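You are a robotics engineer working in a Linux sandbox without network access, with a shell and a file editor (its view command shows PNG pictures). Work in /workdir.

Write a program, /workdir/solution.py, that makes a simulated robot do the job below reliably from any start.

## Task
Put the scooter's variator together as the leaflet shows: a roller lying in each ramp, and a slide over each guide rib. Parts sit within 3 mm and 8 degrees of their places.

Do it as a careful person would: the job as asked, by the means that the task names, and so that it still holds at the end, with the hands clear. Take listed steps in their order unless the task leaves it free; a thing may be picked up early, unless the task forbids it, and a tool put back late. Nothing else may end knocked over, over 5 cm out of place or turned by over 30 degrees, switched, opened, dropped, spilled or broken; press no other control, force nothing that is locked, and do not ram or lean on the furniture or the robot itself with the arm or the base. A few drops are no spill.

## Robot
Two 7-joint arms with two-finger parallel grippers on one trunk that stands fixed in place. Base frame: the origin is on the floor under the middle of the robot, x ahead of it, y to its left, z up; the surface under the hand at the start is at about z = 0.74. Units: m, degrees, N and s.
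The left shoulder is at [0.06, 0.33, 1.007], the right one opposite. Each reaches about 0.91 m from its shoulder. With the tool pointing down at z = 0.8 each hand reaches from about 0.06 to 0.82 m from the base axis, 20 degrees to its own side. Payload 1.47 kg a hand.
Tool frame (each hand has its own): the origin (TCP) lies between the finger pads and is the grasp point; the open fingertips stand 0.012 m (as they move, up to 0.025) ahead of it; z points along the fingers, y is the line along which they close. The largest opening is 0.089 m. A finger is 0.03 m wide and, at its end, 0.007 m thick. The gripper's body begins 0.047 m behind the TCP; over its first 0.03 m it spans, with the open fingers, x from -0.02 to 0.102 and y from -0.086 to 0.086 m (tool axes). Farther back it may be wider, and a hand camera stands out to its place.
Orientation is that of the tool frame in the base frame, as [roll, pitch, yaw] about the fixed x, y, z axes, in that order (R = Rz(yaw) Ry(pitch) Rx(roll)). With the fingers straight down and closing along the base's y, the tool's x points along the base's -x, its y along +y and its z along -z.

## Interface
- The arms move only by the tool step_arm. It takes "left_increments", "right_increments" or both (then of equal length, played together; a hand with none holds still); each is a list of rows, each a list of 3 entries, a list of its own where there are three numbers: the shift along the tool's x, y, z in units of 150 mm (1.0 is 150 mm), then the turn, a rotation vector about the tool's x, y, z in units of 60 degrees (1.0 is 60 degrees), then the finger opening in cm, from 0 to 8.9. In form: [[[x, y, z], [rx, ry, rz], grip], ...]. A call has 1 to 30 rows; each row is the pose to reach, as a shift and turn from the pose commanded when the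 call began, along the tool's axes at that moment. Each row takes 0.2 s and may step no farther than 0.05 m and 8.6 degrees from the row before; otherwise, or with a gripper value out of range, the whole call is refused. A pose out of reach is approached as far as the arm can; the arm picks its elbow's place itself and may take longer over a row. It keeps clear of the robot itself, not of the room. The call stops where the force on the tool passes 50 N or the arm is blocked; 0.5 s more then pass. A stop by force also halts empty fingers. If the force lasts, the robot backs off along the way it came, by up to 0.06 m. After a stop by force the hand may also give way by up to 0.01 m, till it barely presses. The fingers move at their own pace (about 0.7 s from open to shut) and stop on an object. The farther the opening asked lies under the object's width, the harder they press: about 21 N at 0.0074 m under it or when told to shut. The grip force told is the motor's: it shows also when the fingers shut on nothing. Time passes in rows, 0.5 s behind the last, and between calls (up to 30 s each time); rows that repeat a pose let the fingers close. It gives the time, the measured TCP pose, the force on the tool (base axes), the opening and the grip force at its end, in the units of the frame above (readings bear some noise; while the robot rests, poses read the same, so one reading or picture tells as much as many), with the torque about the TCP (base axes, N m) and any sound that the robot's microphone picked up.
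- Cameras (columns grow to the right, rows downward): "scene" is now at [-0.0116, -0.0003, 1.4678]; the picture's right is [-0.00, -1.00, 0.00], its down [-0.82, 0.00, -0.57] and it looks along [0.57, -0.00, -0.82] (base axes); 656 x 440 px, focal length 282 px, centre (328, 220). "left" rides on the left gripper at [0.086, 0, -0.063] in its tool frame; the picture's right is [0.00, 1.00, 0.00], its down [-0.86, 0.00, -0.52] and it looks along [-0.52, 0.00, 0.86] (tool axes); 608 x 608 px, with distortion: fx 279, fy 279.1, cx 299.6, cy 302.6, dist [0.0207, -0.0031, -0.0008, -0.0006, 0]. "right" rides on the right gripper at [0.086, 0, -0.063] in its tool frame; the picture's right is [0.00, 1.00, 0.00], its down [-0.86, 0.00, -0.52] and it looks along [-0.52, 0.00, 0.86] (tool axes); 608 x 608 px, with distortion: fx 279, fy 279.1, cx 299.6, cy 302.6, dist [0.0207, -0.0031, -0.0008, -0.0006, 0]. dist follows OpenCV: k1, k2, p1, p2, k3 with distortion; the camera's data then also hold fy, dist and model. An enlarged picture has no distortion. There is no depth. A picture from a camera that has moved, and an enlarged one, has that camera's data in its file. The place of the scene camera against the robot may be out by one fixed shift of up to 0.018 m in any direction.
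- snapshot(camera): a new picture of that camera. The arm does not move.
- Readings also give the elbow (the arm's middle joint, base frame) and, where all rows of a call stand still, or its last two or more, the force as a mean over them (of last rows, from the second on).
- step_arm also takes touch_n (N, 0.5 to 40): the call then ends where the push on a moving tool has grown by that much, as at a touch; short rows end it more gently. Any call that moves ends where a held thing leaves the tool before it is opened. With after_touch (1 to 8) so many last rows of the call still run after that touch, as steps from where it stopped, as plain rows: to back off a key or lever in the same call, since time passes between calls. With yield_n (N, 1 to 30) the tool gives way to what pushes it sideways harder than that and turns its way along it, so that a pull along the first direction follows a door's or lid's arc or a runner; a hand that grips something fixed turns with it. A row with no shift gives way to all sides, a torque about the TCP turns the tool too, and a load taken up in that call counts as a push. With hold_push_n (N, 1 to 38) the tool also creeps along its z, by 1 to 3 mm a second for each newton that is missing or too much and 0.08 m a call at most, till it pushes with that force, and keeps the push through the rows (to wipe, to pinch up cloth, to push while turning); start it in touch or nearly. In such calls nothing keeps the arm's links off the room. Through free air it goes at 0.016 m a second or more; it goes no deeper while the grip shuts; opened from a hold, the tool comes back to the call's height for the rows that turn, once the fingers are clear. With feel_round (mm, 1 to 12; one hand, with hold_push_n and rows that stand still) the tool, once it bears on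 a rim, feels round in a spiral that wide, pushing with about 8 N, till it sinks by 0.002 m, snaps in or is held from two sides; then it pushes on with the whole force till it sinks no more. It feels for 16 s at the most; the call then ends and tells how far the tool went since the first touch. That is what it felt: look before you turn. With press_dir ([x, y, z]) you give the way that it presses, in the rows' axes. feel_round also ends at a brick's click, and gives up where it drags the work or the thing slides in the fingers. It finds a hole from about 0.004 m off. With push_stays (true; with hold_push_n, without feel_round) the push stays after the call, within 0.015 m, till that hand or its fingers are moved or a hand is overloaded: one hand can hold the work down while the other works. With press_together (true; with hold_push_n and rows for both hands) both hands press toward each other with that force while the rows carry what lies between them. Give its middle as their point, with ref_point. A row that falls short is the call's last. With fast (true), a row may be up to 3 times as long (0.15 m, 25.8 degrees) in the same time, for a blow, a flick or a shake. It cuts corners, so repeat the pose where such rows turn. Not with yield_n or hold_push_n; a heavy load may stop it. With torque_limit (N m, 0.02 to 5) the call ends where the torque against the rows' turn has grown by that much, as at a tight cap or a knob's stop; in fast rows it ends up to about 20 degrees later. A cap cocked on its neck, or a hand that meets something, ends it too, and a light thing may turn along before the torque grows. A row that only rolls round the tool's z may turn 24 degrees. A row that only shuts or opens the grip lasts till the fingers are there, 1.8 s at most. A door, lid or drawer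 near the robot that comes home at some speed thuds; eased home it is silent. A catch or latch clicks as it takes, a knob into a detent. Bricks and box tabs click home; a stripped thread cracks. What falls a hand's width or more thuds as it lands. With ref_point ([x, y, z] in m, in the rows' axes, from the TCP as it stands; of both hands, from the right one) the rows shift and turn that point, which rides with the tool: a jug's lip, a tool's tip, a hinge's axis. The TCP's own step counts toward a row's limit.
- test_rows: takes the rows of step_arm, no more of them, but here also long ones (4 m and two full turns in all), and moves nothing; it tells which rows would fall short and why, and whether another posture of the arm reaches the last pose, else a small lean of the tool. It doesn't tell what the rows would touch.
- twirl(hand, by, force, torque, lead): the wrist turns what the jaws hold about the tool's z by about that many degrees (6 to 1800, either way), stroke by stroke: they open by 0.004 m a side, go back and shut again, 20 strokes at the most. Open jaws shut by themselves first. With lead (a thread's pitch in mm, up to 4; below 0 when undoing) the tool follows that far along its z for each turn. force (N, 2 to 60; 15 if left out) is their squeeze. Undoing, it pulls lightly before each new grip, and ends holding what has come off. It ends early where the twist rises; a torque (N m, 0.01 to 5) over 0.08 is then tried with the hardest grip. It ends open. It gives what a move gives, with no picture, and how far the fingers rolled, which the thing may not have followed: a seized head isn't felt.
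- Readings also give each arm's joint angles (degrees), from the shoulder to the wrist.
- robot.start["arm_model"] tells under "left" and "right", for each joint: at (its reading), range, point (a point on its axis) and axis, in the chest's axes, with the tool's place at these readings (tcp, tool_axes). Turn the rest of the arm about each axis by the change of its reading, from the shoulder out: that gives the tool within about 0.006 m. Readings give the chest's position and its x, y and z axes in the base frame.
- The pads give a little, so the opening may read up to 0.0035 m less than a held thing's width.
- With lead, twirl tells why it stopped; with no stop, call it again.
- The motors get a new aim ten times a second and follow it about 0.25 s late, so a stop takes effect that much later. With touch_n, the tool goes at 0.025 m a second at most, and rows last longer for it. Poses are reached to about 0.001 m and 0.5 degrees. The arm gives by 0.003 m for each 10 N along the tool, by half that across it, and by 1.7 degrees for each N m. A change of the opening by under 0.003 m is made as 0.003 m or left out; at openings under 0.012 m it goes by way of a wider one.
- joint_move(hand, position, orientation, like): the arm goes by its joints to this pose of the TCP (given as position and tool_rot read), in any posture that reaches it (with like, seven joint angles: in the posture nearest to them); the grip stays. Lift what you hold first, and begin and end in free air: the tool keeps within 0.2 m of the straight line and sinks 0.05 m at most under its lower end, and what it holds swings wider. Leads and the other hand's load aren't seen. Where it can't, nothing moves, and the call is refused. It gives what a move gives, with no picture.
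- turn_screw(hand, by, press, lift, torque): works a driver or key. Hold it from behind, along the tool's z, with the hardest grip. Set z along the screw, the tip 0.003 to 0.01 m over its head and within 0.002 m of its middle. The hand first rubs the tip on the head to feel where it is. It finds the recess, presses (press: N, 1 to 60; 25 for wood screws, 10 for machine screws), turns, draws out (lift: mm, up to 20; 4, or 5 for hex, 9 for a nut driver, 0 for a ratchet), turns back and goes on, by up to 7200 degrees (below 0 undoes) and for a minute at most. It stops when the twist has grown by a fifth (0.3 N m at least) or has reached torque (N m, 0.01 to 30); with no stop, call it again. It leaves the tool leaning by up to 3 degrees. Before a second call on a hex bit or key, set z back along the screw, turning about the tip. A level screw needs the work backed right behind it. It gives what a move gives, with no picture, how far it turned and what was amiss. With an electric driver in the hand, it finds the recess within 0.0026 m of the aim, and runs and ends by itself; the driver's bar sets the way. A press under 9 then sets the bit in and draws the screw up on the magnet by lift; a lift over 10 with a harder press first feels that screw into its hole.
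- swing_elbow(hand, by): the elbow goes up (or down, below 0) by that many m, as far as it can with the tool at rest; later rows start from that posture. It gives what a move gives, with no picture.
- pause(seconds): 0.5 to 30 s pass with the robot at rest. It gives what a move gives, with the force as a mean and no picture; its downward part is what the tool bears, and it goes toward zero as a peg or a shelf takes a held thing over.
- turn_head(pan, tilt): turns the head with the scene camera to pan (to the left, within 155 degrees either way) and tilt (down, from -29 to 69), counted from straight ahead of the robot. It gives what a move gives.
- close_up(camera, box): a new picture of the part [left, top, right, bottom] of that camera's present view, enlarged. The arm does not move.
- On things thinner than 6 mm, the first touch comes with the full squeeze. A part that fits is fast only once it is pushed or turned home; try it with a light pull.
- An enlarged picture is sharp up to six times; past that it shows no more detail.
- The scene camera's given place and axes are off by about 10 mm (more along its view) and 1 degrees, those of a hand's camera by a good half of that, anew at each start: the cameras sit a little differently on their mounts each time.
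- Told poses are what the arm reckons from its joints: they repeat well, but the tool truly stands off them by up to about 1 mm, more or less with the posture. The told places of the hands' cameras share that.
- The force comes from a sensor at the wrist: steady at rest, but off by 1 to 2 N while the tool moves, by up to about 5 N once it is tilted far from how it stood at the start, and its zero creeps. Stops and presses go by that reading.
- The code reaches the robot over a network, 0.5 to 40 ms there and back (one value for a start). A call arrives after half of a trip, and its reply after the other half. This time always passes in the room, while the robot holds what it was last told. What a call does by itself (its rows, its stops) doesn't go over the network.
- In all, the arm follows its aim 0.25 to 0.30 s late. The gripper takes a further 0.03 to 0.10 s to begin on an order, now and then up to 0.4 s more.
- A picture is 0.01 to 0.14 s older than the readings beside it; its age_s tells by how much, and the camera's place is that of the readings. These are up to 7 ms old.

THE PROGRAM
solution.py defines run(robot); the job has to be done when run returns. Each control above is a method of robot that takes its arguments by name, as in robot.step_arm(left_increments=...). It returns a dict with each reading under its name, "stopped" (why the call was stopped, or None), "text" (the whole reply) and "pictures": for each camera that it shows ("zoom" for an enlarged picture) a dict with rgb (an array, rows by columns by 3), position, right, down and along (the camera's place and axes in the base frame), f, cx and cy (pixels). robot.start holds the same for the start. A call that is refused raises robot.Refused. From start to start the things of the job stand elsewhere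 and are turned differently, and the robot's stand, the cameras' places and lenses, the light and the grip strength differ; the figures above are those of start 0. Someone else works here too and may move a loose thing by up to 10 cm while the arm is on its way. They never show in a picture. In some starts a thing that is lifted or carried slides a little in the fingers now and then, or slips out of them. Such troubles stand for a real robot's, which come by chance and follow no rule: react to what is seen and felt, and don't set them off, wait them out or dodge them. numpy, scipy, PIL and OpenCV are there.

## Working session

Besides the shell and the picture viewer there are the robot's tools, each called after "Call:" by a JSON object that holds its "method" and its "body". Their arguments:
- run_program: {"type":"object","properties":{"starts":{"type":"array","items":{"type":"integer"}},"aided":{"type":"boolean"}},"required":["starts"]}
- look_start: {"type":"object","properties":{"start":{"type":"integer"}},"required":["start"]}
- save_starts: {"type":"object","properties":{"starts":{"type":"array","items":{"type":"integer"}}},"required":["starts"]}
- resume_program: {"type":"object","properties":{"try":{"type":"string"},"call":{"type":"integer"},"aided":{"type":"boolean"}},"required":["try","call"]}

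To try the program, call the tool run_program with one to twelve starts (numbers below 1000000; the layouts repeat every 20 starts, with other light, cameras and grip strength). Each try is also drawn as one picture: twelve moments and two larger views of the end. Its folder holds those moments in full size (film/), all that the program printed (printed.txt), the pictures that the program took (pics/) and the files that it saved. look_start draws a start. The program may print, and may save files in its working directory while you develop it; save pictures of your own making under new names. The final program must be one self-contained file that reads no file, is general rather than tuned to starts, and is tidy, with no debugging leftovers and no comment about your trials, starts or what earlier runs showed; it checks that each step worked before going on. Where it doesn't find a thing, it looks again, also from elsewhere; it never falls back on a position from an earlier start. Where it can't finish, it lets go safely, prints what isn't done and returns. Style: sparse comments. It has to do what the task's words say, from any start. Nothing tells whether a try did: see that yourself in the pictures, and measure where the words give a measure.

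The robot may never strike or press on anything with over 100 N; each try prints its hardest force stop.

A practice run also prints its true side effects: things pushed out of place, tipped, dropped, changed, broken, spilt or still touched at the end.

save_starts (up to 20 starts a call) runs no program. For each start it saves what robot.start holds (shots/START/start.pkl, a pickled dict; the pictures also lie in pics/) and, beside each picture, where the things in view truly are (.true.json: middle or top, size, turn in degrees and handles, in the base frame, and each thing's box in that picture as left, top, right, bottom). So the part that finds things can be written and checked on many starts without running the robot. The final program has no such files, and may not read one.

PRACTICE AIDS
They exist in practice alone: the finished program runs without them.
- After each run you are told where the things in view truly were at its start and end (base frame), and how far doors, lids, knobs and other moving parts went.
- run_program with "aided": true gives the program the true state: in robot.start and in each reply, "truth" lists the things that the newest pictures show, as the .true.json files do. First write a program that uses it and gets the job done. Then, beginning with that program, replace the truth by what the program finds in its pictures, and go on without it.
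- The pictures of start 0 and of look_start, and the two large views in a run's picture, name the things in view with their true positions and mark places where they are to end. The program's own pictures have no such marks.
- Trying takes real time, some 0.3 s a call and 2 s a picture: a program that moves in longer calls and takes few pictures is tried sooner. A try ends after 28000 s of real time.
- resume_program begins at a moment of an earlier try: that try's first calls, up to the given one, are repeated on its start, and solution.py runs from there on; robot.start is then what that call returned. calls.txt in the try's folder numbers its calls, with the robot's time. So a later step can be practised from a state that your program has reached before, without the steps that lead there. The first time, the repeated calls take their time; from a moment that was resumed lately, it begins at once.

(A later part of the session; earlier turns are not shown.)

View /tmp/m.png

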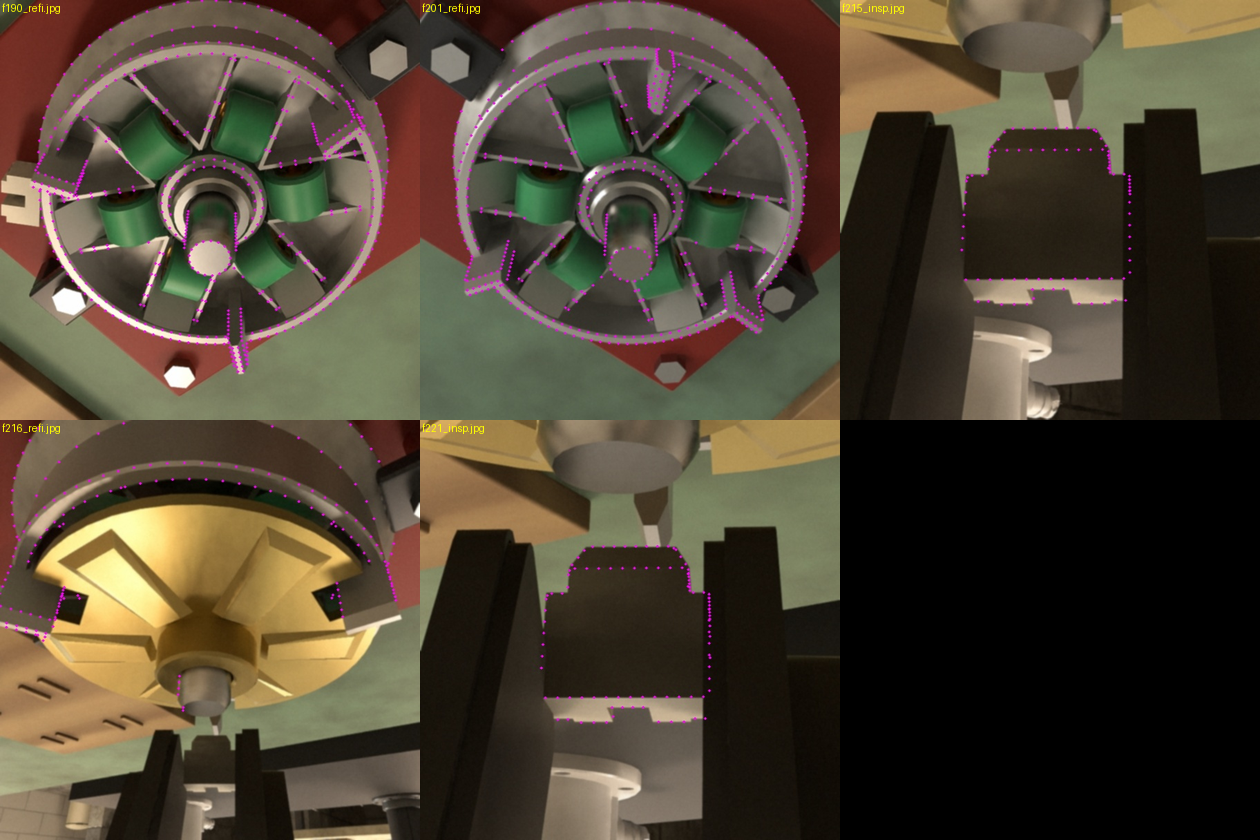

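Call:
{"method": "run_program", "body": {"starts": [20,21,42,25,27,49,30,31,33,34,36,37]}}

```text
start 20: the program ran to its end; ended at 523 s after 280 calls; force stops 0; side effects: none; picture: runs/026_start20/film.png
truly, at the start (base frame, m): green roller middle [0.532, 0.06, 0.749], turned -6.0 degrees; green roller middle [0.669, 0.274, 0.749], turned -115.0 degrees; green roller middle [0.585, 0.173, 0.758], turned 47.0 degrees; green roller middle [0.619, 0.124, 0.758], turned 41.0 degrees; green roller middle [0.581, 0.018, 0.757], turned -161.0 degrees; green roller middle [0.351, 0.247, 0.749], turned 28.0 degrees; steel sleeve middle [0.336, -0.249, 0.759], turned 44.0 degrees; ramp plate middle [0.613, -0.153, 0.757], turned 24.0 degrees; white slide middle [0.42, -0.067, 0.748], turned 49.0 degrees; white slide middle [0.431, 0.034, 0.748], turned -103.0 degrees; white slide middle [0.504, -0.203, 0.757], turned -155.0 degrees; roller board middle [0.52, 0.168, 0.746], turned -89.0 degrees; slide board middle [0.498, -0.236, 0.748], turned -84.0 degrees; orange lead middle [0.419, -0.442, 0.742]; orange plug middle [0.529, -0.418, 0.746], turned -90.0 degrees
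truly, at the end (base frame, m): green roller middle [0.524, -0.013, 0.779], turned -59.0 degrees; green roller middle [0.55, -0.057, 0.779], turned -60.0 degrees; green roller middle [0.549, -0.013, 0.779], turned 59.0 degrees; green roller middle [0.563, -0.035, 0.779], turned -2.0 degrees; green roller middle [0.524, -0.057, 0.779], turned -119.0 degrees; green roller middle [0.512, -0.035, 0.779], turned 0.0 degrees; steel sleeve middle [0.537, -0.035, 0.769], turned 90.0 degrees; ramp plate middle [0.537, -0.035, 0.795], turned 30.0 degrees; white slide middle [0.502, -0.015, 0.794], turned 150.0 degrees; white slide middle [0.571, -0.015, 0.794], turned 30.0 degrees; white slide middle [0.537, -0.075, 0.794], turned -90.0 degrees; perished brown damper middle [0.417, 0.505, 0.753], turned -20.0 degrees; yellow lead middle [0.419, -0.558, 0.742]; dust cover middle [0.537, 0.705, 0.867], turned -90.0 degrees; orange lead middle [0.419, -0.442, 0.742]; sprocket carrier middle [0.537, 0.705, 0.836], turned -90.0 degrees
calls 280 cpu 99 seated 11 {'a roller is no longer where it was.': 1}

start 21: the program ran to its end; ended at 489 s after 256 calls; force stops 0; side effects: none; picture: runs/026_start21/film.png
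truly, at the start (base frame, m): green roller middle [0.39, -0.037, 0.749], turned 157.0 degrees; green roller middle [0.411, 0.327, 0.749], turned 2.0 degrees; green roller middle [0.614, 0.205, 0.749], turned 19.0 degrees; green roller middle [0.342, 0.121, 0.758], turned 54.0 degrees; green roller middle [0.318, -0.042, 0.749], turned 100.0 degrees; green roller middle [0.297, 0.209, 0.749], turned 153.0 degrees; steel sleeve middle [0.351, 0.006, 0.759], turned -140.0 degrees; ramp plate middle [0.539, -0.265, 0.764], turned 163.0 degrees; white slide middle [0.275, -0.228, 0.748], turned -15.0 degrees; white slide middle [0.341, 0.057, 0.748], turned -52.0 degrees; white slide middle [0.479, -0.142, 0.748], turned 166.0 degrees; roller board middle [0.437, 0.165, 0.746], turned -90.0 degrees; slide board middle [0.447, -0.272, 0.748], turned -79.0 degrees; orange plug middle [0.479, -0.418, 0.746], turned -90.0 degrees; orange lead middle [0.369, -0.442, 0.742]; orange plug middle [0.479, -0.466, 0.746], turned -90.0 degrees
truly, at the end (base frame, m): green roller middle [0.5, -0.057, 0.779], turned 120.0 degrees; green roller middle [0.513, -0.035, 0.779], turned 2.0 degrees; green roller middle [0.462, -0.035, 0.779], turned 165.0 degrees; green roller middle [0.5, -0.012, 0.779], turned 60.0 degrees; green roller middle [0.474, -0.057, 0.779], turned 58.0 degrees; green roller middle [0.474, -0.012, 0.779], turned 121.0 degrees; steel sleeve middle [0.487, -0.035, 0.769], turned -135.0 degrees; ramp plate middle [0.487, -0.035, 0.795], turned 150.0 degrees; white slide middle [0.453, -0.015, 0.794], turned 150.0 degrees; white slide middle [0.487, -0.075, 0.794], turned -90.0 degrees; white slide middle [0.522, -0.015, 0.794], turned 30.0 degrees; dust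 cover middle [0.487, 0.705, 0.867], turned -90.0 degrees; perished brown damper middle [0.367, 0.505, 0.753], turned -20.0 degrees; yellow lead middle [0.369, -0.558, 0.742]; sprocket carrier middle [0.487, 0.705, 0.836], turned -90.0 degrees; orange lead middle [0.369, -0.442, 0.742]
calls 256 cpu 80 seated 11 {}

start 42: the program ran to its end; ended at 583 s after 306 calls; force stops 0; side effects: none; picture: runs/026_start42/film.png
truly, at the start (base frame, m): green roller middle [0.584, 0.294, 0.758], turned -60.0 degrees; green roller middle [0.602, 0.31, 0.759], turned -153.0 degrees; green roller middle [0.637, 0.398, 0.749], turned 173.0 degrees; green roller middle [0.475, 0.103, 0.749], turned 66.0 degrees; green roller middle [0.483, 0.398, 0.749], turned 60.0 degrees; green roller middle [0.628, 0.216, 0.758], turned -59.0 degrees; steel sleeve middle [0.386, -0.089, 0.759], turned -9.0 degrees; ramp plate middle [0.641, -0.023, 0.757], turned -153.0 degrees; white slide middle [0.467, 0.158, 0.748], turned 165.0 degrees; white slide middle [0.516, -0.175, 0.757], turned 130.0 degrees; white slide middle [0.713, -0.175, 0.748], turned -113.0 degrees; slide board middle [0.559, -0.171, 0.748], turned -80.0 degrees; roller board middle [0.537, 0.278, 0.746], turned -93.0 degrees; orange plug middle [0.579, -0.318, 0.746], turned -90.0 degrees; orange lead middle [0.469, -0.342, 0.742]; orange plug middle [0.579, -0.366, 0.746], turned -90.0 degrees
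truly, at the end (base frame, m): green roller middle [0.574, 0.043, 0.779], turned 61.0 degrees; green roller middle [0.613, 0.065, 0.779], turned 0.0 degrees; green roller middle [0.574, 0.088, 0.779], turned 120.0 degrees; green roller middle [0.562, 0.065, 0.779], turned -2.0 degrees; green roller middle [0.6, 0.088, 0.779], turned 60.0 degrees; green roller middle [0.6, 0.043, 0.779], turned -59.0 degrees; ramp plate middle [0.587, 0.065, 0.795], turned -90.0 degrees; white slide middle [0.552, 0.085, 0.794], turned 150.0 degrees; white slide middle [0.587, 0.025, 0.794], turned -90.0 degrees; white slide middle [0.621, 0.085, 0.794], turned 29.0 degrees; perished brown damper middle [0.467, 0.605, 0.753], turned -20.0 degrees; yellow lead middle [0.469, -0.458, 0.742]; orange lead middle [0.469, -0.342, 0.742]; white plug middle [0.579, -0.55, 0.746], turned -90.0 degrees; dust cover middle [0.587, 0.805, 0.867], turned -90.0 degrees; yellow plug middle [0.579, -0.482, 0.746], turned -90.0 degrees
calls 306 cpu 100 seated 11 {'slip': 1}

start 25: the program ran to its end; ended at 471 s after 252 calls; force stops 0; side effects: none; picture: runs/026_start25/film.png
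truly, at the start (base frame, m): green roller middle [0.394, 0.132, 0.758], turned -97.0 degrees; green roller middle [0.575, 0.077, 0.749], turned -131.0 degrees; green roller middle [0.35, 0.075, 0.749], turned 105.0 degrees; green roller middle [0.508, 0.297, 0.749], turned -12.0 degrees; green roller middle [0.375, -0.009, 0.749], turned 91.0 degrees; green roller middle [0.596, -0.097, 0.749], turned 146.0 degrees; steel sleeve middle [0.3, -0.344, 0.759], turned 15.0 degrees; ramp plate middle [0.522, -0.262, 0.763], turned -23.0 degrees; white slide middle [0.414, -0.366, 0.748], turned -51.0 degrees; white slide middle [0.523, 0.026, 0.756], turned -100.0 degrees; white slide middle [0.514, -0.095, 0.756], turned -75.0 degrees; slide board middle [0.445, -0.222, 0.748], turned -93.0 degrees; orange plug middle [0.479, -0.418, 0.746], turned -90.0 degrees; orange plug middle [0.479, -0.466, 0.746], turned -90.0 degrees; orange lead middle [0.369, -0.442, 0.742]; yellow plug middle [0.479, -0.534, 0.746], turned -90.0 degrees
truly, at the end (base frame, m): green roller middle [0.474, -0.012, 0.779], turned -60.0 degrees; green roller middle [0.513, -0.035, 0.779], turned -180.0 degrees; green roller middle [0.461, -0.035, 0.779], turned 1.0 degrees; green roller middle [0.5, -0.013, 0.779], turned 59.0 degrees; green roller middle [0.474, -0.057, 0.779], turned 59.0 degrees; green roller middle [0.499, -0.057, 0.779], turned 120.0 degrees; ramp plate middle [0.487, -0.035, 0.795], turned 30.0 degrees; white slide middle [0.487, -0.075, 0.794], turned -89.0 degrees; white slide middle [0.521, -0.015, 0.794], turned 30.0 degrees; white slide middle [0.452, -0.015, 0.794], turned 150.0 degrees; dust cover middle [0.487, 0.705, 0.867], turned -90.0 degrees; perished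 brown damper middle [0.367, 0.505, 0.753], turned -20.0 degrees; yellow lead middle [0.369, -0.558, 0.742]; sprocket carrier middle [0.487, 0.705, 0.836], turned -90.0 degrees; orange lead middle [0.369, -0.442, 0.742]; yellow plug middle [0.479, -0.582, 0.746], turned -90.0 degrees
calls 252 cpu 91 seated 11 {}

start 27: the program ran to its end; ended at 693 s after 375 calls; force stops 0; side effects: none; picture: runs/026_start27/film.png
truly, at the start (base frame, m): green roller middle [0.388, 0.028, 0.749], turned 114.0 degrees; green roller middle [0.426, 0.086, 0.749], turned -8.0 degrees; green roller middle [0.626, 0.219, 0.749], turned -55.0 degrees; green roller middle [0.459, 0.229, 0.758], turned 16.0 degrees; green roller middle [0.622, -0.001, 0.749], turned -89.0 degrees; green roller middle [0.513, 0.089, 0.757], turned -93.0 degrees; steel sleeve middle [0.33, -0.013, 0.759], turned -176.0 degrees; ramp plate middle [0.548, -0.165, 0.761], turned -120.0 degrees; white slide middle [0.429, -0.042, 0.748], turned 37.0 degrees; white slide middle [0.462, -0.137, 0.757], turned 1.0 degrees; white slide middle [0.346, 0.044, 0.748], turned 67.0 degrees; slide board middle [0.503, -0.212, 0.748], turned -91.0 degrees; orange plug middle [0.529, -0.368, 0.746], turned -90.0 degrees; orange lead middle [0.419, -0.392, 0.742]; roller board middle [0.498, 0.235, 0.746], turned -90.0 degrees; orange plug middle [0.529, -0.416, 0.746], turned -90.0 degrees
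truly, at the end (base frame, m): green roller middle [0.524, 0.037, 0.779], turned 121.0 degrees; green roller middle [0.511, 0.015, 0.779], turned 0.0 degrees; green roller middle [0.55, -0.008, 0.779], turned 122.0 degrees; green roller middle [0.55, 0.037, 0.779], turned 59.0 degrees; green roller middle [0.563, 0.015, 0.779], turned -180.0 degrees; green roller middle [0.524, -0.007, 0.779], turned -121.0 degrees; steel sleeve middle [0.537, 0.015, 0.769], turned 180.0 degrees; ramp plate middle [0.537, 0.015, 0.795], turned -90.0 degrees; white slide middle [0.503, 0.035, 0.794], turned 150.0 degrees; white slide middle [0.537, -0.025, 0.794], turned -90.0 degrees; white slide middle [0.572, 0.035, 0.794], turned 30.0 degrees; perished brown damper middle [0.417, 0.555, 0.753], turned -20.0 degrees; yellow lead middle [0.419, -0.508, 0.742]; dust cover middle [0.537, 0.755, 0.867], turned -90.0 degrees; orange lead middle [0.419, -0.392, 0.742]; sprocket carrier middle [0.537, 0.755, 0.836], turned -90.0 degrees
calls 375 cpu 126 seated 11 {'a sleeve is no longer where it was.': 1}

start 49: the program ran to its end; ended at 1017 s after 629 calls; force stops 0; side effects: none; picture: runs/026_start49/film.png
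truly, at the start (base frame, m): green roller middle [0.496, 0.272, 0.758], turned 61.0 degrees; green roller middle [0.656, 0.316, 0.749], turned -113.0 degrees; green roller middle [0.438, 0.407, 0.758], turned 142.0 degrees; green roller middle [0.722, 0.424, 0.749], turned -164.0 degrees; green roller middle [0.484, 0.309, 0.758], turned -132.0 degrees; green roller middle [0.532, 0.231, 0.749], turned 152.0 degrees; steel sleeve middle [0.347, 0.108, 0.759], turned 144.0 degrees; ramp plate middle [0.59, -0.049, 0.76], turned 170.0 degrees; white slide middle [0.317, 0.159, 0.748], turned -158.0 degrees; white slide middle [0.435, 0.178, 0.748], turned 22.0 degrees; white slide middle [0.633, 0.151, 0.746], turned 0.0 degrees; roller board middle [0.465, 0.339, 0.746], turned -87.0 degrees; perished brown damper middle [0.417, 0.655, 0.753], turned -20.0 degrees; yellow scrap tray middle [0.577, 0.605, 0.757], turned -90.0 degrees; slide board middle [0.529, -0.127, 0.748], turned -71.0 degrees
truly, at the end (base frame, m): green roller middle [0.55, 0.138, 0.779], turned 59.0 degrees; green roller middle [0.524, 0.092, 0.779], turned 60.0 degrees; green roller middle [0.525, 0.137, 0.779], turned 121.0 degrees; green roller middle [0.55, 0.093, 0.779], turned 123.0 degrees; green roller middle [0.512, 0.115, 0.779], turned 180.0 degrees; green roller middle [0.562, 0.115, 0.779], turned 180.0 degrees; steel sleeve middle [0.537, 0.115, 0.769], turned 152.0 degrees; ramp plate middle [0.537, 0.115, 0.795], turned 150.0 degrees; white slide middle [0.503, 0.135, 0.794], turned 150.0 degrees; white slide middle [0.537, 0.075, 0.794], turned -90.0 degrees; white slide middle [0.572, 0.135, 0.794], turned 30.0 degrees; perished brown damper middle [0.417, 0.655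, 0.753], turned -20.0 degrees; yellow lead middle [0.419, -0.408, 0.742]; white plug middle [0.529, -0.5, 0.746], turned -90.0 degrees; yellow plug middle [0.529, -0.432, 0.746], turned -90.0 degrees; roller board middle [0.465, 0.339, 0.746], turned -87.0 degrees
calls 629 cpu 138 seated 11 {'a roller is no longer where it was.': 1}

start 30: the program ran to its end; ended at 547 s after 278 calls; force stops 0; side effects: none; picture: runs/026_start30/film.png
truly, at the start (base frame, m): green roller middle [0.439, 0.235, 0.758], turned 158.0 degrees; green roller middle [0.492, 0.086, 0.749], turned 100.0 degrees; green roller middle [0.37, -0.025, 0.749], turned -52.0 degrees; green roller middle [0.551, 0.079, 0.749], turned 163.0 degrees; green roller middle [0.431, 0.091, 0.749], turned 156.0 degrees; green roller middle [0.436, -0.077, 0.757], turned 99.0 degrees; steel sleeve middle [0.332, -0.106, 0.759], turned -150.0 degrees; ramp plate middle [0.443, -0.158, 0.756], turned -80.0 degrees; white slide middle [0.343, -0.363, 0.748], turned 178.0 degrees; white slide middle [0.527, -0.177, 0.757], turned -50.0 degrees; white slide middle [0.444, -0.342, 0.748], turned 173.0 degrees; slide board middle [0.425, -0.232, 0.748], turned -91.0 degrees; roller board middle [0.404, 0.197, 0.746], turned -91.0 degrees; leaflet middle [0.723, -0.029, 0.873], turned -92.0 degrees; orange plug middle [0.479, -0.418, 0.746], turned -90.0 degrees; orange lead middle [0.369, -0.442, 0.742]
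truly, at the end (base frame, m): green roller middle [0.499, -0.012, 0.779], turned -120.0 degrees; green roller middle [0.474, -0.057, 0.779], turned 60.0 degrees; green roller middle [0.475, -0.013, 0.779], turned -60.0 degrees; green roller middle [0.512, -0.034, 0.779], turned -180.0 degrees; green roller middle [0.462, -0.034, 0.779], turned -180.0 degrees; green roller middle [0.5, -0.057, 0.779], turned 57.0 degrees; steel sleeve middle [0.487, -0.035, 0.769], turned -147.0 degrees; ramp plate middle [0.487, -0.035, 0.795], turned -90.0 degrees; white slide middle [0.487, -0.074, 0.794], turned -90.0 degrees; white slide middle [0.521, -0.015, 0.794], turned 30.0 degrees; white slide middle [0.452, -0.015, 0.794], turned 150.0 degrees; dust cover middle [0.487, 0.705, 0.867], turned -90.0 degrees; perished brown damper middle [0.367, 0.505, 0.753], turned -20.0 degrees; yellow lead middle [0.369, -0.558, 0.742]; sprocket carrier middle [0.487, 0.705, 0.836], turned -90.0 degrees; orange lead middle [0.369, -0.442, 0.742]
calls 278 cpu 118 seated 11 {}

start 31: the program ran to its end; ended at 650 s after 357 calls; force stops 0; side effects: none; picture: runs/026_start31/film.png
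truly, at the start (base frame, m): green roller middle [0.671, 0.151, 0.749], turned 92.0 degrees; green roller middle [0.567, 0.373, 0.749], turned -43.0 degrees; green roller middle [0.47, 0.091, 0.749], turned 71.0 degrees; green roller middle [0.457, 0.024, 0.749], turned 83.0 degrees; green roller middle [0.435, 0.086, 0.749], turned 95.0 degrees; green roller middle [0.377, -0.077, 0.749], turned 5.0 degrees; steel sleeve middle [0.475, -0.079, 0.759], turned 122.0 degrees; ramp plate middle [0.573, -0.196, 0.763], turned -11.0 degrees; white slide middle [0.389, -0.277, 0.748], turned 157.0 degrees; white slide middle [0.527, -0.278, 0.757], turned -20.0 degrees; white slide middle [0.385, -0.159, 0.748], turned -171.0 degrees; slide board middle [0.55, -0.204, 0.748], turned -92.0 degrees; orange lead middle [0.469, -0.392, 0.742]; orange plug middle [0.579, -0.368, 0.746], turned -90.0 degrees; roller board middle [0.537, 0.215, 0.746], turned -90.0 degrees; orange plug middle [0.579, -0.416, 0.746], turned -90.0 degrees
truly, at the end (base frame, m): green roller middle [0.6, -0.007, 0.779], turned 123.0 degrees; green roller middle [0.612, 0.015, 0.779], turned 0.0 degrees; green roller middle [0.6, 0.037, 0.779], turned 59.0 degrees; green roller middle [0.574, -0.007, 0.779], turned 60.0 degrees; green roller middle [0.575, 0.037, 0.779], turned 120.0 degrees; green roller middle [0.561, 0.015, 0.779], turned -2.0 degrees; steel sleeve middle [0.587, 0.015, 0.769], turned 123.0 degrees; ramp plate middle [0.587, 0.015, 0.795], turned 30.0 degrees; white slide middle [0.552, 0.035, 0.794], turned 150.0 degrees; white slide middle [0.621, 0.035, 0.794], turned 31.0 degrees; white slide middle [0.587, -0.025, 0.794], turned -90.0 degrees; perished brown damper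 middle [0.467, 0.555, 0.753], turned -20.0 degrees; yellow lead middle [0.469, -0.508, 0.742]; orange lead middle [0.469, -0.392, 0.742]; dust cover middle [0.587, 0.755, 0.867], turned -90.0 degrees; sprocket carrier middle [0.587, 0.755, 0.836], turned -90.0 degrees
calls 357 cpu 114 seated 11 {'slip': 2}

start 33: the program ran to its end; ended at 526 s after 283 calls; force stops 0; side effects: none; picture: runs/026_start33/film.png
truly, at the start (base frame, m): green roller middle [0.265, -0.083, 0.749], turned -178.0 degrees; green roller middle [0.269, -0.007, 0.749], turned -57.0 degrees; green roller middle [0.452, 0.297, 0.749], turned -153.0 degrees; green roller middle [0.534, 0.079, 0.749], turned -136.0 degrees; green roller middle [0.271, 0.026, 0.749], turned -171.0 degrees; green roller middle [0.608, 0.194, 0.749], turned 80.0 degrees; steel sleeve middle [0.228, -0.231, 0.759], turned 124.0 degrees; ramp plate middle [0.505, -0.24, 0.759], turned 170.0 degrees; white slide middle [0.322, -0.069, 0.748], turned 107.0 degrees; white slide middle [0.397, -0.092, 0.756], turned -74.0 degrees; white slide middle [0.32, -0.109, 0.748], turned -96.0 degrees; roller board middle [0.387, 0.165, 0.746], turned -90.0 degrees; slide board middle [0.389, -0.235, 0.748], turned -85.0 degrees; leaflet middle [0.673, -0.099, 0.873], turned -89.0 degrees; orange plug middle [0.429, -0.418, 0.746], turned -90.0 degrees
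truly, at the end (base frame, m): green roller middle [0.45, -0.057, 0.779], turned -60.0 degrees; green roller middle [0.424, -0.057, 0.779], turned -123.0 degrees; green roller middle [0.45, -0.013, 0.779], turned -120.0 degrees; green roller middle [0.462, -0.035, 0.779], turned -178.0 degrees; green roller middle [0.411, -0.035, 0.779], turned -180.0 degrees; green roller middle [0.424, -0.013, 0.779], turned 120.0 degrees; ramp plate middle [0.437, -0.035, 0.795], turned 150.0 degrees; white slide middle [0.402, -0.015, 0.794], turned 150.0 degrees; white slide middle [0.471, -0.015, 0.794], turned 30.0 degrees; white slide middle [0.437, -0.075, 0.794], turned -90.0 degrees; dust cover middle [0.437, 0.705, 0.867], turned -90.0 degrees; sprocket carrier middle [0.437, 0.705, 0.836], turned -90.0 degrees; perished brown damper middle [0.317, 0.505, 0.753], turned -20.0 degrees; yellow lead middle [0.319, -0.558, 0.742]; orange lead middle [0.319, -0.442, 0.742]; yellow plug middle [0.429, -0.582, 0.746], turned -90.0 degrees
calls 283 cpu 99 seated 11 {'slip': 1}

start 34: the program ran to its end; ended at 622 s after 306 calls; force stops 0; side effects: none; picture: runs/026_start34/film.png
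truly, at the start (base frame, m): green roller middle [0.604, 0.15, 0.757], turned 17.0 degrees; green roller middle [0.337, 0.332, 0.749], turned -163.0 degrees; green roller middle [0.368, 0.421, 0.749], turned 100.0 degrees; green roller middle [0.386, 0.057, 0.749], turned 18.0 degrees; green roller middle [0.609, 0.091, 0.757], turned -128.0 degrees; green roller middle [0.584, 0.376, 0.758], turned -151.0 degrees; steel sleeve middle [0.316, -0.09, 0.752], turned 92.0 degrees; ramp plate middle [0.592, -0.003, 0.758], turned -59.0 degrees; white slide middle [0.404, 0.1, 0.748], turned -179.0 degrees; white slide middle [0.492, -0.195, 0.748], turned -69.0 degrees; white slide middle [0.646, -0.092, 0.748], turned -130.0 degrees; slide board middle [0.471, -0.082, 0.748], turned -88.0 degrees; roller board middle [0.516, 0.316, 0.746], turned -92.0 degrees; orange plug middle [0.529, -0.268, 0.746], turned -90.0 degrees; orange lead middle [0.419, -0.292, 0.742]; orange plug middle [0.529, -0.316, 0.746], turned -90.0 degrees
truly, at the end (base frame, m): green roller middle [0.524, 0.093, 0.779], turned 59.0 degrees; green roller middle [0.524, 0.138, 0.779], turned 120.0 degrees; green roller middle [0.55, 0.137, 0.779], turned 60.0 degrees; green roller middle [0.511, 0.115, 0.779], turned 0.0 degrees; green roller middle [0.55, 0.093, 0.779], turned -57.0 degrees; green roller middle [0.562, 0.115, 0.779], turned -179.0 degrees; ramp plate middle [0.537, 0.115, 0.795], turned -90.0 degrees; white slide middle [0.502, 0.135, 0.794], turned 150.0 degrees; white slide middle [0.537, 0.075, 0.794], turned -90.0 degrees; white slide middle [0.571, 0.135, 0.794], turned 30.0 degrees; perished brown damper middle [0.417, 0.655, 0.753], turned -20.0 degrees; yellow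 lead middle [0.419, -0.408, 0.742]; white plug middle [0.529, -0.5, 0.746], turned -90.0 degrees; yellow plug middle [0.529, -0.432, 0.746], turned -90.0 degrees; yellow scrap tray middle [0.577, 0.605, 0.757], turned -90.0 degrees; yellow plug middle [0.529, -0.384, 0.746], turned -90.0 degrees
calls 306 cpu 139 seated 11 {'a sleeve is no longer where it was.': 1, 'slip': 1}

start 36: the program ran to its end; ended at 496 s after 255 calls; force stops 0; side effects: none; picture: runs/026_start36/film.png
truly, at the start (base frame, m): green roller middle [0.218, -0.121, 0.749], turned -21.0 degrees; green roller middle [0.245, 0.027, 0.749], turned -164.0 degrees; green roller middle [0.521, 0.118, 0.749], turned -124.0 degrees; green roller middle [0.324, 0.279, 0.749], turned 31.0 degrees; green roller middle [0.518, 0.058, 0.749], turned -40.0 degrees; green roller middle [0.286, 0.076, 0.749], turned -143.0 degrees; steel sleeve middle [0.306, -0.067, 0.759], turned 143.0 degrees; ramp plate middle [0.447, -0.18, 0.76], turned 158.0 degrees; white slide middle [0.307, 0.015, 0.748], turned -99.0 degrees; white slide middle [0.226, 0.129, 0.748], turned -114.0 degrees; white slide middle [0.312, -0.026, 0.748], turned 70.0 degrees; slide board middle [0.338, -0.231, 0.748], turned -90.0 degrees; leaflet middle [0.663, -0.03, 0.873], turned -92.0 degrees; roller board middle [0.387, 0.165, 0.746], turned -90.0 degrees; orange plug middle [0.429, -0.418, 0.746], turned -90.0 degrees; orange plug middle [0.429, -0.466, 0.746], turned -90.0 degrees
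truly, at the end (base frame, m): green roller middle [0.411, -0.035, 0.779], turned 0.0 degrees; green roller middle [0.45, -0.057, 0.779], turned 122.0 degrees; green roller middle [0.424, -0.057, 0.779], turned -120.0 degrees; green roller middle [0.424, -0.012, 0.779], turned -60.0 degrees; green roller middle [0.462, -0.034, 0.779], turned 0.0 degrees; green roller middle [0.449, -0.013, 0.779], turned -120.0 degrees; steel sleeve middle [0.437, -0.035, 0.769], turned 141.0 degrees; ramp plate middle [0.437, -0.035, 0.795], turned 150.0 degrees; white slide middle [0.437, -0.075, 0.794], turned -90.0 degrees; white slide middle [0.472, -0.015, 0.794], turned 30.0 degrees; white slide middle [0.402, -0.015, 0.794], turned 149.0 degrees; dust cover middle [0.437, 0.705, 0.867], turned -90.0 degrees; sprocket carrier middle [0.437, 0.705, 0.836], turned -90.0 degrees; perished brown damper middle [0.317, 0.505, 0.753], turned -20.0 degrees; yellow lead middle [0.319, -0.558, 0.742]; orange lead middle [0.319, -0.442, 0.742]
calls 255 cpu 79 seated 11 {}

start 37: the program ran to its end; ended at 511 s after 262 calls; force stops 0; side effects: none; picture: runs/026_start37/film.png
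truly, at the start (base frame, m): green roller middle [0.527, 0.266, 0.749], turned -140.0 degrees; green roller middle [0.531, -0.005, 0.749], turned -17.0 degrees; green roller middle [0.271, 0.132, 0.749], turned 9.0 degrees; green roller middle [0.52, 0.16, 0.749], turned 17.0 degrees; green roller middle [0.388, 0.172, 0.758], turned 99.0 degrees; green roller middle [0.261, 0.022, 0.749], turned -16.0 degrees; steel sleeve middle [0.329, -0.046, 0.759], turned 118.0 degrees; ramp plate middle [0.391, -0.333, 0.754], turned 49.0 degrees; white slide middle [0.319, -0.105, 0.748], turned -127.0 degrees; white slide middle [0.266, -0.287, 0.748], turned -142.0 degrees; white slide middle [0.272, -0.058, 0.748], turned 59.0 degrees; roller board middle [0.387, 0.165, 0.746], turned -90.0 degrees; yellow scrap tray middle [0.477, 0.455, 0.757], turned -90.0 degrees; leaflet middle [0.662, 0.042, 0.873], turned -90.0 degrees; perished brown damper middle [0.317, 0.505, 0.753], turned -20.0 degrees; slide board middle [0.418, -0.237, 0.748], turned -87.0 degrees
truly, at the end (base frame, m): green roller middle [0.462, -0.035, 0.779], turned 180.0 degrees; green roller middle [0.45, -0.057, 0.779], turned -62.0 degrees; green roller middle [0.45, -0.013, 0.779], turned 60.0 degrees; green roller middle [0.425, -0.057, 0.779], turned 58.0 degrees; green roller middle [0.424, -0.013, 0.779], turned 122.0 degrees; ramp plate middle [0.437, -0.035, 0.795], turned 150.0 degrees; white slide middle [0.471, -0.015, 0.794], turned 30.0 degrees; white slide middle [0.437, -0.075, 0.794], turned -90.0 degrees; white slide middle [0.402, -0.015, 0.794], turned 150.0 degrees; dust cover middle [0.437, 0.705, 0.867], turned -90.0 degrees; sprocket carrier middle [0.437, 0.705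, 0.836], turned -90.0 degrees; perished brown damper middle [0.317, 0.505, 0.753], turned -20.0 degrees; yellow lead middle [0.319, -0.558, 0.742]; orange lead middle [0.319, -0.442, 0.742]; yellow plug middle [0.429, -0.582, 0.746], turned -90.0 degrees; yellow plug middle [0.429, -0.534, 0.746], turned -90.0 degrees
calls 262 cpu 97 seated 11 {'a roller is no longer where it was.': 1}
```

```bash
cd /workdir; grep -nE "note Roller r[0-9.]+ a-(8|9)[0-9]\." -B9 runs/026_start21/log.txt | sed 's/  */ /g' | cut -c1-170; grep -n "note Plate" -B12 runs/026_start21/log.txt | sed 's/  */ /g' | cut -c1-170 | head -14
```

```text
87-[103 c53] inspect held [-11.2 0.4 28.4]
88-[103 c53] plan put a roller down cost1.4 0.0s [500.9 -56.6 811.2] yaw-60 tilt15 roll-0 seatTrue clr1.9
89-[105 c53] inspect s0.80 c1.0 d [-0.5 1. 1.6] [-0. 0. 0.]
90-[105 c53] inspect held [-9.7 0.4 27.2]
91-[106 c54] refit_h s0.83 d [ 0.8 0.2 -0.2] [-0. -0. 0.]
92-[106 c54] plan put a roller down cost0.0 0.0s [500.4 -56.4 811.3] yaw-60 tilt15 roll0 seatTrue clr1.9
93-[108 c54] feel left0.0 err[-0.1 -0.1 0.2] F[-0.4, -1.0, 0.0] q[ 12. 23. 16. 116. 13. 43. -103.]
94-[109 c54] set_opening 16.4 gap16.0 F[-0.2, -0.8, 0.3] sq0.0
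95-[112 c54] confirm s0.86 c1.0 d [ 0. -0.1 0.1] [-0. 0.1 0.3]
96:[112 c54] note Roller r26.06 a-90.4 z39.27 zaxis179.4/88.9 yaw-90.6 SEATED
--
148-[169 c63] plan look there cost6.6 0.1s left [478.7 -31.6 902.9] yaw-200 tilt15 roll0
149-[171 c64] refit_h s0.85 d [ 1.3 -0.9 0. ] [-0. -0.1 0. ]
150-[171 c64] confirm s0.90 c1.0 d [-0. 0. 0.] [-0.2 -0.7 0. ]
151-[171 c64] note Sleeve r0.05 a124.1 z29.22 zaxis136.1/0.7 yaw3.0 SEATED
152-[171 c64] confirm s0.78 c1.0 d [-0. 0.1 0. ] [-0.1 0.2 0.5]
153-[171 c64] note Roller r26.06 a90.0 z39.23 zaxis1.0/90.2 yaw91.0 SEATED
154-[171 c64] confirm s0.78 c1.0 d [ 0.1 0.2 -0. ] [ 0.4 0.7 -1.1]
155-[171 c64] note Roller r25.80 a-150.0 z39.16 zaxis118.9/89.2 yaw-151.1 SEATED
156-[171 c64] confirm s0.76 c1.0 d [-0. -0. 0.] [-0.1 0.2 0.1]
157:[171 c64] note Roller r26.01 a-90.1 z39.22 zaxis-180.0/89.7 yaw-90.0 SEATED
168-[178 c67] feel left0.0 err[-0.7 -0.1 -0.2] F[-0.2, -0.4, -0.2] q[ 7. 19. 1. 125. -1. 36. -124.]
169-[179 c67] set_opening 20 gap27.2 F[-0.1, -0.4, -0.1] sq27.7
170-[181 c67] inspect s0.89 c1.0 d [ 0.2 -0.2 -0.1] [-0.1 -0.1 -0.2]
171-[181 c67] inspect held [-0.3 0. 28.9]
172-[181 c67] plan put a ramp plate down cost0.7 0.0s [487.9 -35.3 819.2] yaw-60 tilt0 roll0 seatTrue clr7.0
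173-[183 c67] inspect s0.86 c1.0 d [-0. -0. 0.] [ 0.1 -0.1 0.1]
174-[183 c67] inspect held [-0.3 0. 28.9]
175-[184 c68] refit_h s0.90 d [ 0.8 0.4 -0.2] [-0. 0. 0.1]
176-[184 c68] plan put a ramp plate down cost0.3 0.0s [487.6 -34. 819. ] yaw-60 tilt0 roll-0 seatTrue clr7.0
177-[186 c68] feel left0.0 err[-0.4 -0.1 0.6] F[-0.3, -0.9, -0.4] q[ 25. 21. 10. 116. -6. 43. -82.]
178-[187 c68] set_opening 30.4 gap30.8 F[-0.1, -0.6, -0.2] sq0.1
179-[190 c68] confirm s0.84 c1.0 d [ 0.2 -0.1 0.5] [-0.3 -0.2 0.4]
180:[190 c68] note Plate r0.24 a-66.5 z51.46 zaxis91.6/0.3 yaw0.4 SEATED
--
```

```bash
cd /workdir; grep -E "plan take|SEATED|TROUBLE|seatFalse" runs/026_start49/log.txt | sed 's/  */ /g' | cut -c1-130 | awk '!/note/ || !s[$1]++' | tail -75 | head -50; python3 odd.py 026_start27 | cut -c1-150
```

```text
[38 c43] plan take a sleeve cost1.7 2.6s left [347.8 108.1 792.7] yaw6 tilt0 roll0 w24 open36.0 clr6.0
[54 c44] note Sleeve r0.08 a-35.3 z29.32 zaxis-30.3/0.5 yaw3.0 SEATED
[56 c45] plan take a roller cost2.7 0.5s left [444.9 402. 784.2] yaw-217 tilt-0 roll-0 w14 open26.0 clr6.0
[72 c47] note Roller r26.19 a90.8 z39.31 zaxis-1.4/88.2 yaw88.6 SEATED
[74 c48] plan take a roller cost2.8 0.8s left [489.9 315.3 784.1] yaw48 tilt-0 roll0 w14 open26.0 clr6.0
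[90 c49] note Roller r25.98 a149.7 z39.21 zaxis59.8/90.2 yaw149.8 SEATED
[92 c51] plan take a roller cost2.5 1.0s left [491.7 264. 784.1] yaw61 tilt-0 roll-0 w14 open26.0 clr6.0
[108 c53] note Roller r25.93 a29.7 z39.20 zaxis-60.7/90.6 yaw29.3 SEATED
[110 c54] plan take a roller cost3.1 0.9s left [524.6 235.1 774.4] yaw-208 tilt-0 roll-0 w14 open26.0 clr6.0
[126 c55] note Roller r25.66 a-30.7 z39.53 zaxis-120.8/90.8 yaw-30.8 SEATED
[128 c57] plan take a roller cost3.1 0.9s left [659.9 324.1 773.8] yaw-113 tilt0 roll0 w14 open26.0 clr6.0
[130 c57] TROUBLE a roller is no longer where it was
[142 c72] plan take a roller cost3.2 0.7s left [619.2 381.3 774.9] yaw-219 tilt-0 roll0 w14 open26.0 clr6.0
[158 c74] note Roller r25.91 a-149.2 z39.34 zaxis120.2/88.7 yaw-149.8 SEATED
[160 c75] plan take a roller cost3.3 0.3s left [713.3 421.7 774.2] yaw-163 tilt0 roll-0 w14 open26.0 clr6.0
[178 c77] note Roller r25.75 a-90.1 z39.50 zaxis-176.8/89.5 yaw-86.8 SEATED
[180 c78] note Sleeve r0.04 a133.9 z29.22 zaxis137.5/0.6 yaw0.0 SEATED
[185 c85] plan take a ramp plate cost0.5 0.2s left [590.6 -46.1 783.6] yaw-160 tilt-0 roll8 w28 open40.0 clr4.9
[201 c86] note Plate r0.44 a134.6 z51.50 zaxis-37.5/0.3 yaw-3.4 SEATED
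[203 c87] plan take a slide cost1.2 0.0s right [318.4 157.8 773.9] yaw22 tilt0 roll0 w17.7 open29.7 clr6.0
[241 c90] plan put a slide down cost14.7 0.1s [352.5 114.7 774.5] yaw-15 tilt-0 roll0 seatFalse clr10.1
[243 c91] plan put a slide down cost14.0 0.0s [352.4 114.7 774.5] yaw-15 tilt-0 roll0 seatFalse clr10.2
[257 c93] plan take a slide cost0.7 0.0s left [352.1 115.4 774. ] yaw-195 tilt-0 roll-0 w17.7 open29.7 clr6.0
[290 c97] plan put a slide down cost14.8 0.1s [352.1 42.2 774.3] yaw-225 tilt0 roll-0 seatFalse clr10.0
[292 c97] plan put a slide down cost14.0 0.0s [352. 42.3 774.2] yaw-225 tilt0 roll-0 seatFalse clr9.9
[301 c99] plan take a slide cost0.7 0.1s left [434.6 176.3 774. ] yaw-158 tilt0 roll-0 w17.7 open29.7 clr6.0
[333 c102] plan put a slide down cost14.9 0.1s [405.1 -11.1 773.8] yaw-165 tilt0 roll-0 seatFalse clr9.5
[335 c102] plan put a slide down cost14.1 0.0s [405.1 -11.1 773.9] yaw-165 tilt0 roll-0 seatFalse clr9.5
[344 c104] plan take a slide cost0.3 0.0s left [352.5 41.5 773.8] yaw-225 tilt-0 roll-0 w17.7 open29.7 clr6.0
[377 c107] plan put a slide down cost14.7 0.0s [370. 78.2 774.8] yaw-225 tilt0 roll-0 seatFalse clr10.5
[379 c108] plan put a slide down cost14.0 0.0s [370. 78.3 774.7] yaw-225 tilt0 roll-0 seatFalse clr10.4
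[388 c109] plan take a slide cost0.0 0.0s left [370.3 78. 774.1] yaw-224 tilt-0 roll-0 w17.7 open29.7 clr6.0
[420 c112] plan put a slide down cost14.8 0.1s [406.8 132.2 774.3] yaw-210 tilt0 roll0 seatFalse clr10.0
[422 c112] plan put a slide down cost14.3 0.0s [406.7 132.3 774.2] yaw-210 tilt0 roll0 seatFalse clr9.9
[431 c114] plan take a slide cost0.1 0.0s left [406.5 132.1 774. ] yaw-210 tilt-0 roll-0 w17.7 open29.7 clr6.0
[464 c118] plan put a slide down cost14.9 0.1s [406.4 59.9 774.6] yaw-225 tilt0 roll-0 seatFalse clr10.2
[466 c118] plan put a slide down cost14.3 0.0s [406.3 59.9 774.5] yaw-225 tilt0 roll-0 seatFalse clr10.1
[475 c119] plan take a slide cost0.1 0.1s left [406.1 60. 773.9] yaw-225 tilt-0 roll-0 w17.7 open29.7 clr6.0
[507 c123] plan put a slide down cost15.1 0.1s [641.1 403. 773.8] yaw-180 tilt0 roll0 seatFalse clr9.5
[509 c123] plan put a slide down cost14.0 0.0s [640.9 403. 773.7] yaw-180 tilt0 roll0 seatFalse clr9.4
[518 c125] plan take a slide cost0.6 0.1s left [403.9 -11.1 773.6] yaw-165 tilt0 roll-0 w17.7 open29.7 clr6.0
[534 c125] note Slide r39.67 a-120.3 z54.01 zaxis78.8/0.4 yaw-120.1 SEATED
[536 c126] plan take a slide cost0.4 0.0s left [641. 402.7 773.5] yaw-180 tilt0 roll-0 w17.7 open29.7 clr6.0
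[552 c127] note Slide r40.19 a120.2 z53.70 zaxis-93.9/0.6 yaw119.6 SEATED
[554 c129] plan take a slide cost30.0 0.5s left [632.5 150.6 771.2] yaw-180 tilt15 roll-0 w17.7 open29.7 clr4.8
[561 c129] plan put a slide down cost29.4 0.1s [621.7 258.9 771.9] yaw-180 tilt15 roll0 seatFalse clr5.2
[563 c129] plan put a slide down cost28.8 0.0s [621.8 258.9 772.1] yaw-180 tilt15 roll0 seatFalse clr5.4
[572 c131] plan take a slide cost29.1 0.5s left [621.5 258.8 768.7] yaw-270 tilt-0 roll0 w17 open29.0 clr4.7
[579 c131] plan put a slide down cost28.8 0.0s [657.8 438.7 769.4] yaw-240 tilt0 roll0 seatFalse clr5.1
[581 c131] plan put a slide down cost28.0 0.0s [657.8 438.7 769.4] yaw-240 tilt0 roll0 seatFalse clr5.0
== 026_start27
[41 c46] close_i s0.00 c0.0 d [0. 0. 0.] [ -0. 0. -101.9]
[41 c46] TROUBLE a sleeve is no longer where it was
[88 c83] plan take a roller cost18.9 5.9s right [507.2 95.2 776.5] yaw-2 tilt0 roll-15 w18 open23.0 clr2.0
[99 c83] feel left0.7 err[0.2 0.4 0.6] F[-0.1, 0.0, 0.4] put a roller
[151 c92] inspect s0.85 c0.8 d [-2.6 0.8 -1.7] [ 0. -0. -0.]
[171 c95] inspect s0.65 c1.0 d [-0.5 -0.5 -0.9] [-0. 0. -0.]
[171 c95] inspect s0.60 c1.0 d [0.1 0.7 0.5] [-0.1 0.1 0. ]
[187 c97] inspect s0.64 c1.0 d [ 0.9 -1.9 -3.7] [ 0. -0. 0.]
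[187 c98] inspect s0.64 c1.0 d [ 0.6 -1.5 -2.9] [-0.1 -0.1 -0. ]
[190 c98] inspect s0.71 c0.3 d [-6.7 11.5 0.8] [-0.1 -0. 0. ]
[195 c98] inspect s0.64 c0.8 d [-0.3 0.7 0.8] [ 0.1 0. -0. ]
[195 c99] inspect s0.58 c1.0 d [-2.5 4.5 0.3] [ 0. -0. 0.]
[199 c99] feel left10.7 err[ 2.4 -0.5 10.4] F[0.7, -0.1, 1.1] put a roller
[202 c99] inspect s0.65 c0.8 d [-0.1 0.2 0.1] [ 0.2 0.1 -0. ]
[205 c100] feel left10.4 err[ 1.7 -1.1 10.2] F[0.5, -0.6, 0.5] put a roller
[208 c100] inspect s0.65 c1.0 d [-3.5 6.1 0.8] [-0.2 -0.1 0. ]
[211 c100] feel left10.5 err[ 1.6 -0.9 10.3] F[0.6, 0.1, 0.2] put a roller
[213 c100] inspect s0.61 c1.0 d [-3.5 6. 0.1] [-0.3 -0.2 0. ]
[216 c101] feel left10.9 err[ 0.8 -1.5 10.8] F[0.4, 0.3, 1.1] put a roller
[218 c101] inspect s0.59 c1.0 d [-2.6 4.5 0.8] [-0.2 -0.1 0. ]
[221 c102] inspect s0.63 c0.7 d [ 0.1 -0.4 0.4] [-0.3 -0.1 0. ]
[221 c102] inspect s0.63 c0.7 d [ 0.1 -0.5 0.2] [-0.3 -0.1 0. ]
[228 c103] examine Roller [365.6 120.2 748.5] up[0.0, 1.0, -0.02] yaw104 s0.93 c1.0 d [-3.3 15.2 0.3]
[237 c105] inspect s0.56 c1.0 d [ 0. -1.7 -2.8] [-0.1 -0. -0. ]
[237 c105] inspect s0.62 c1.0 d [ 0. -1.7 -2.8] [-0. -0. -0.]
```

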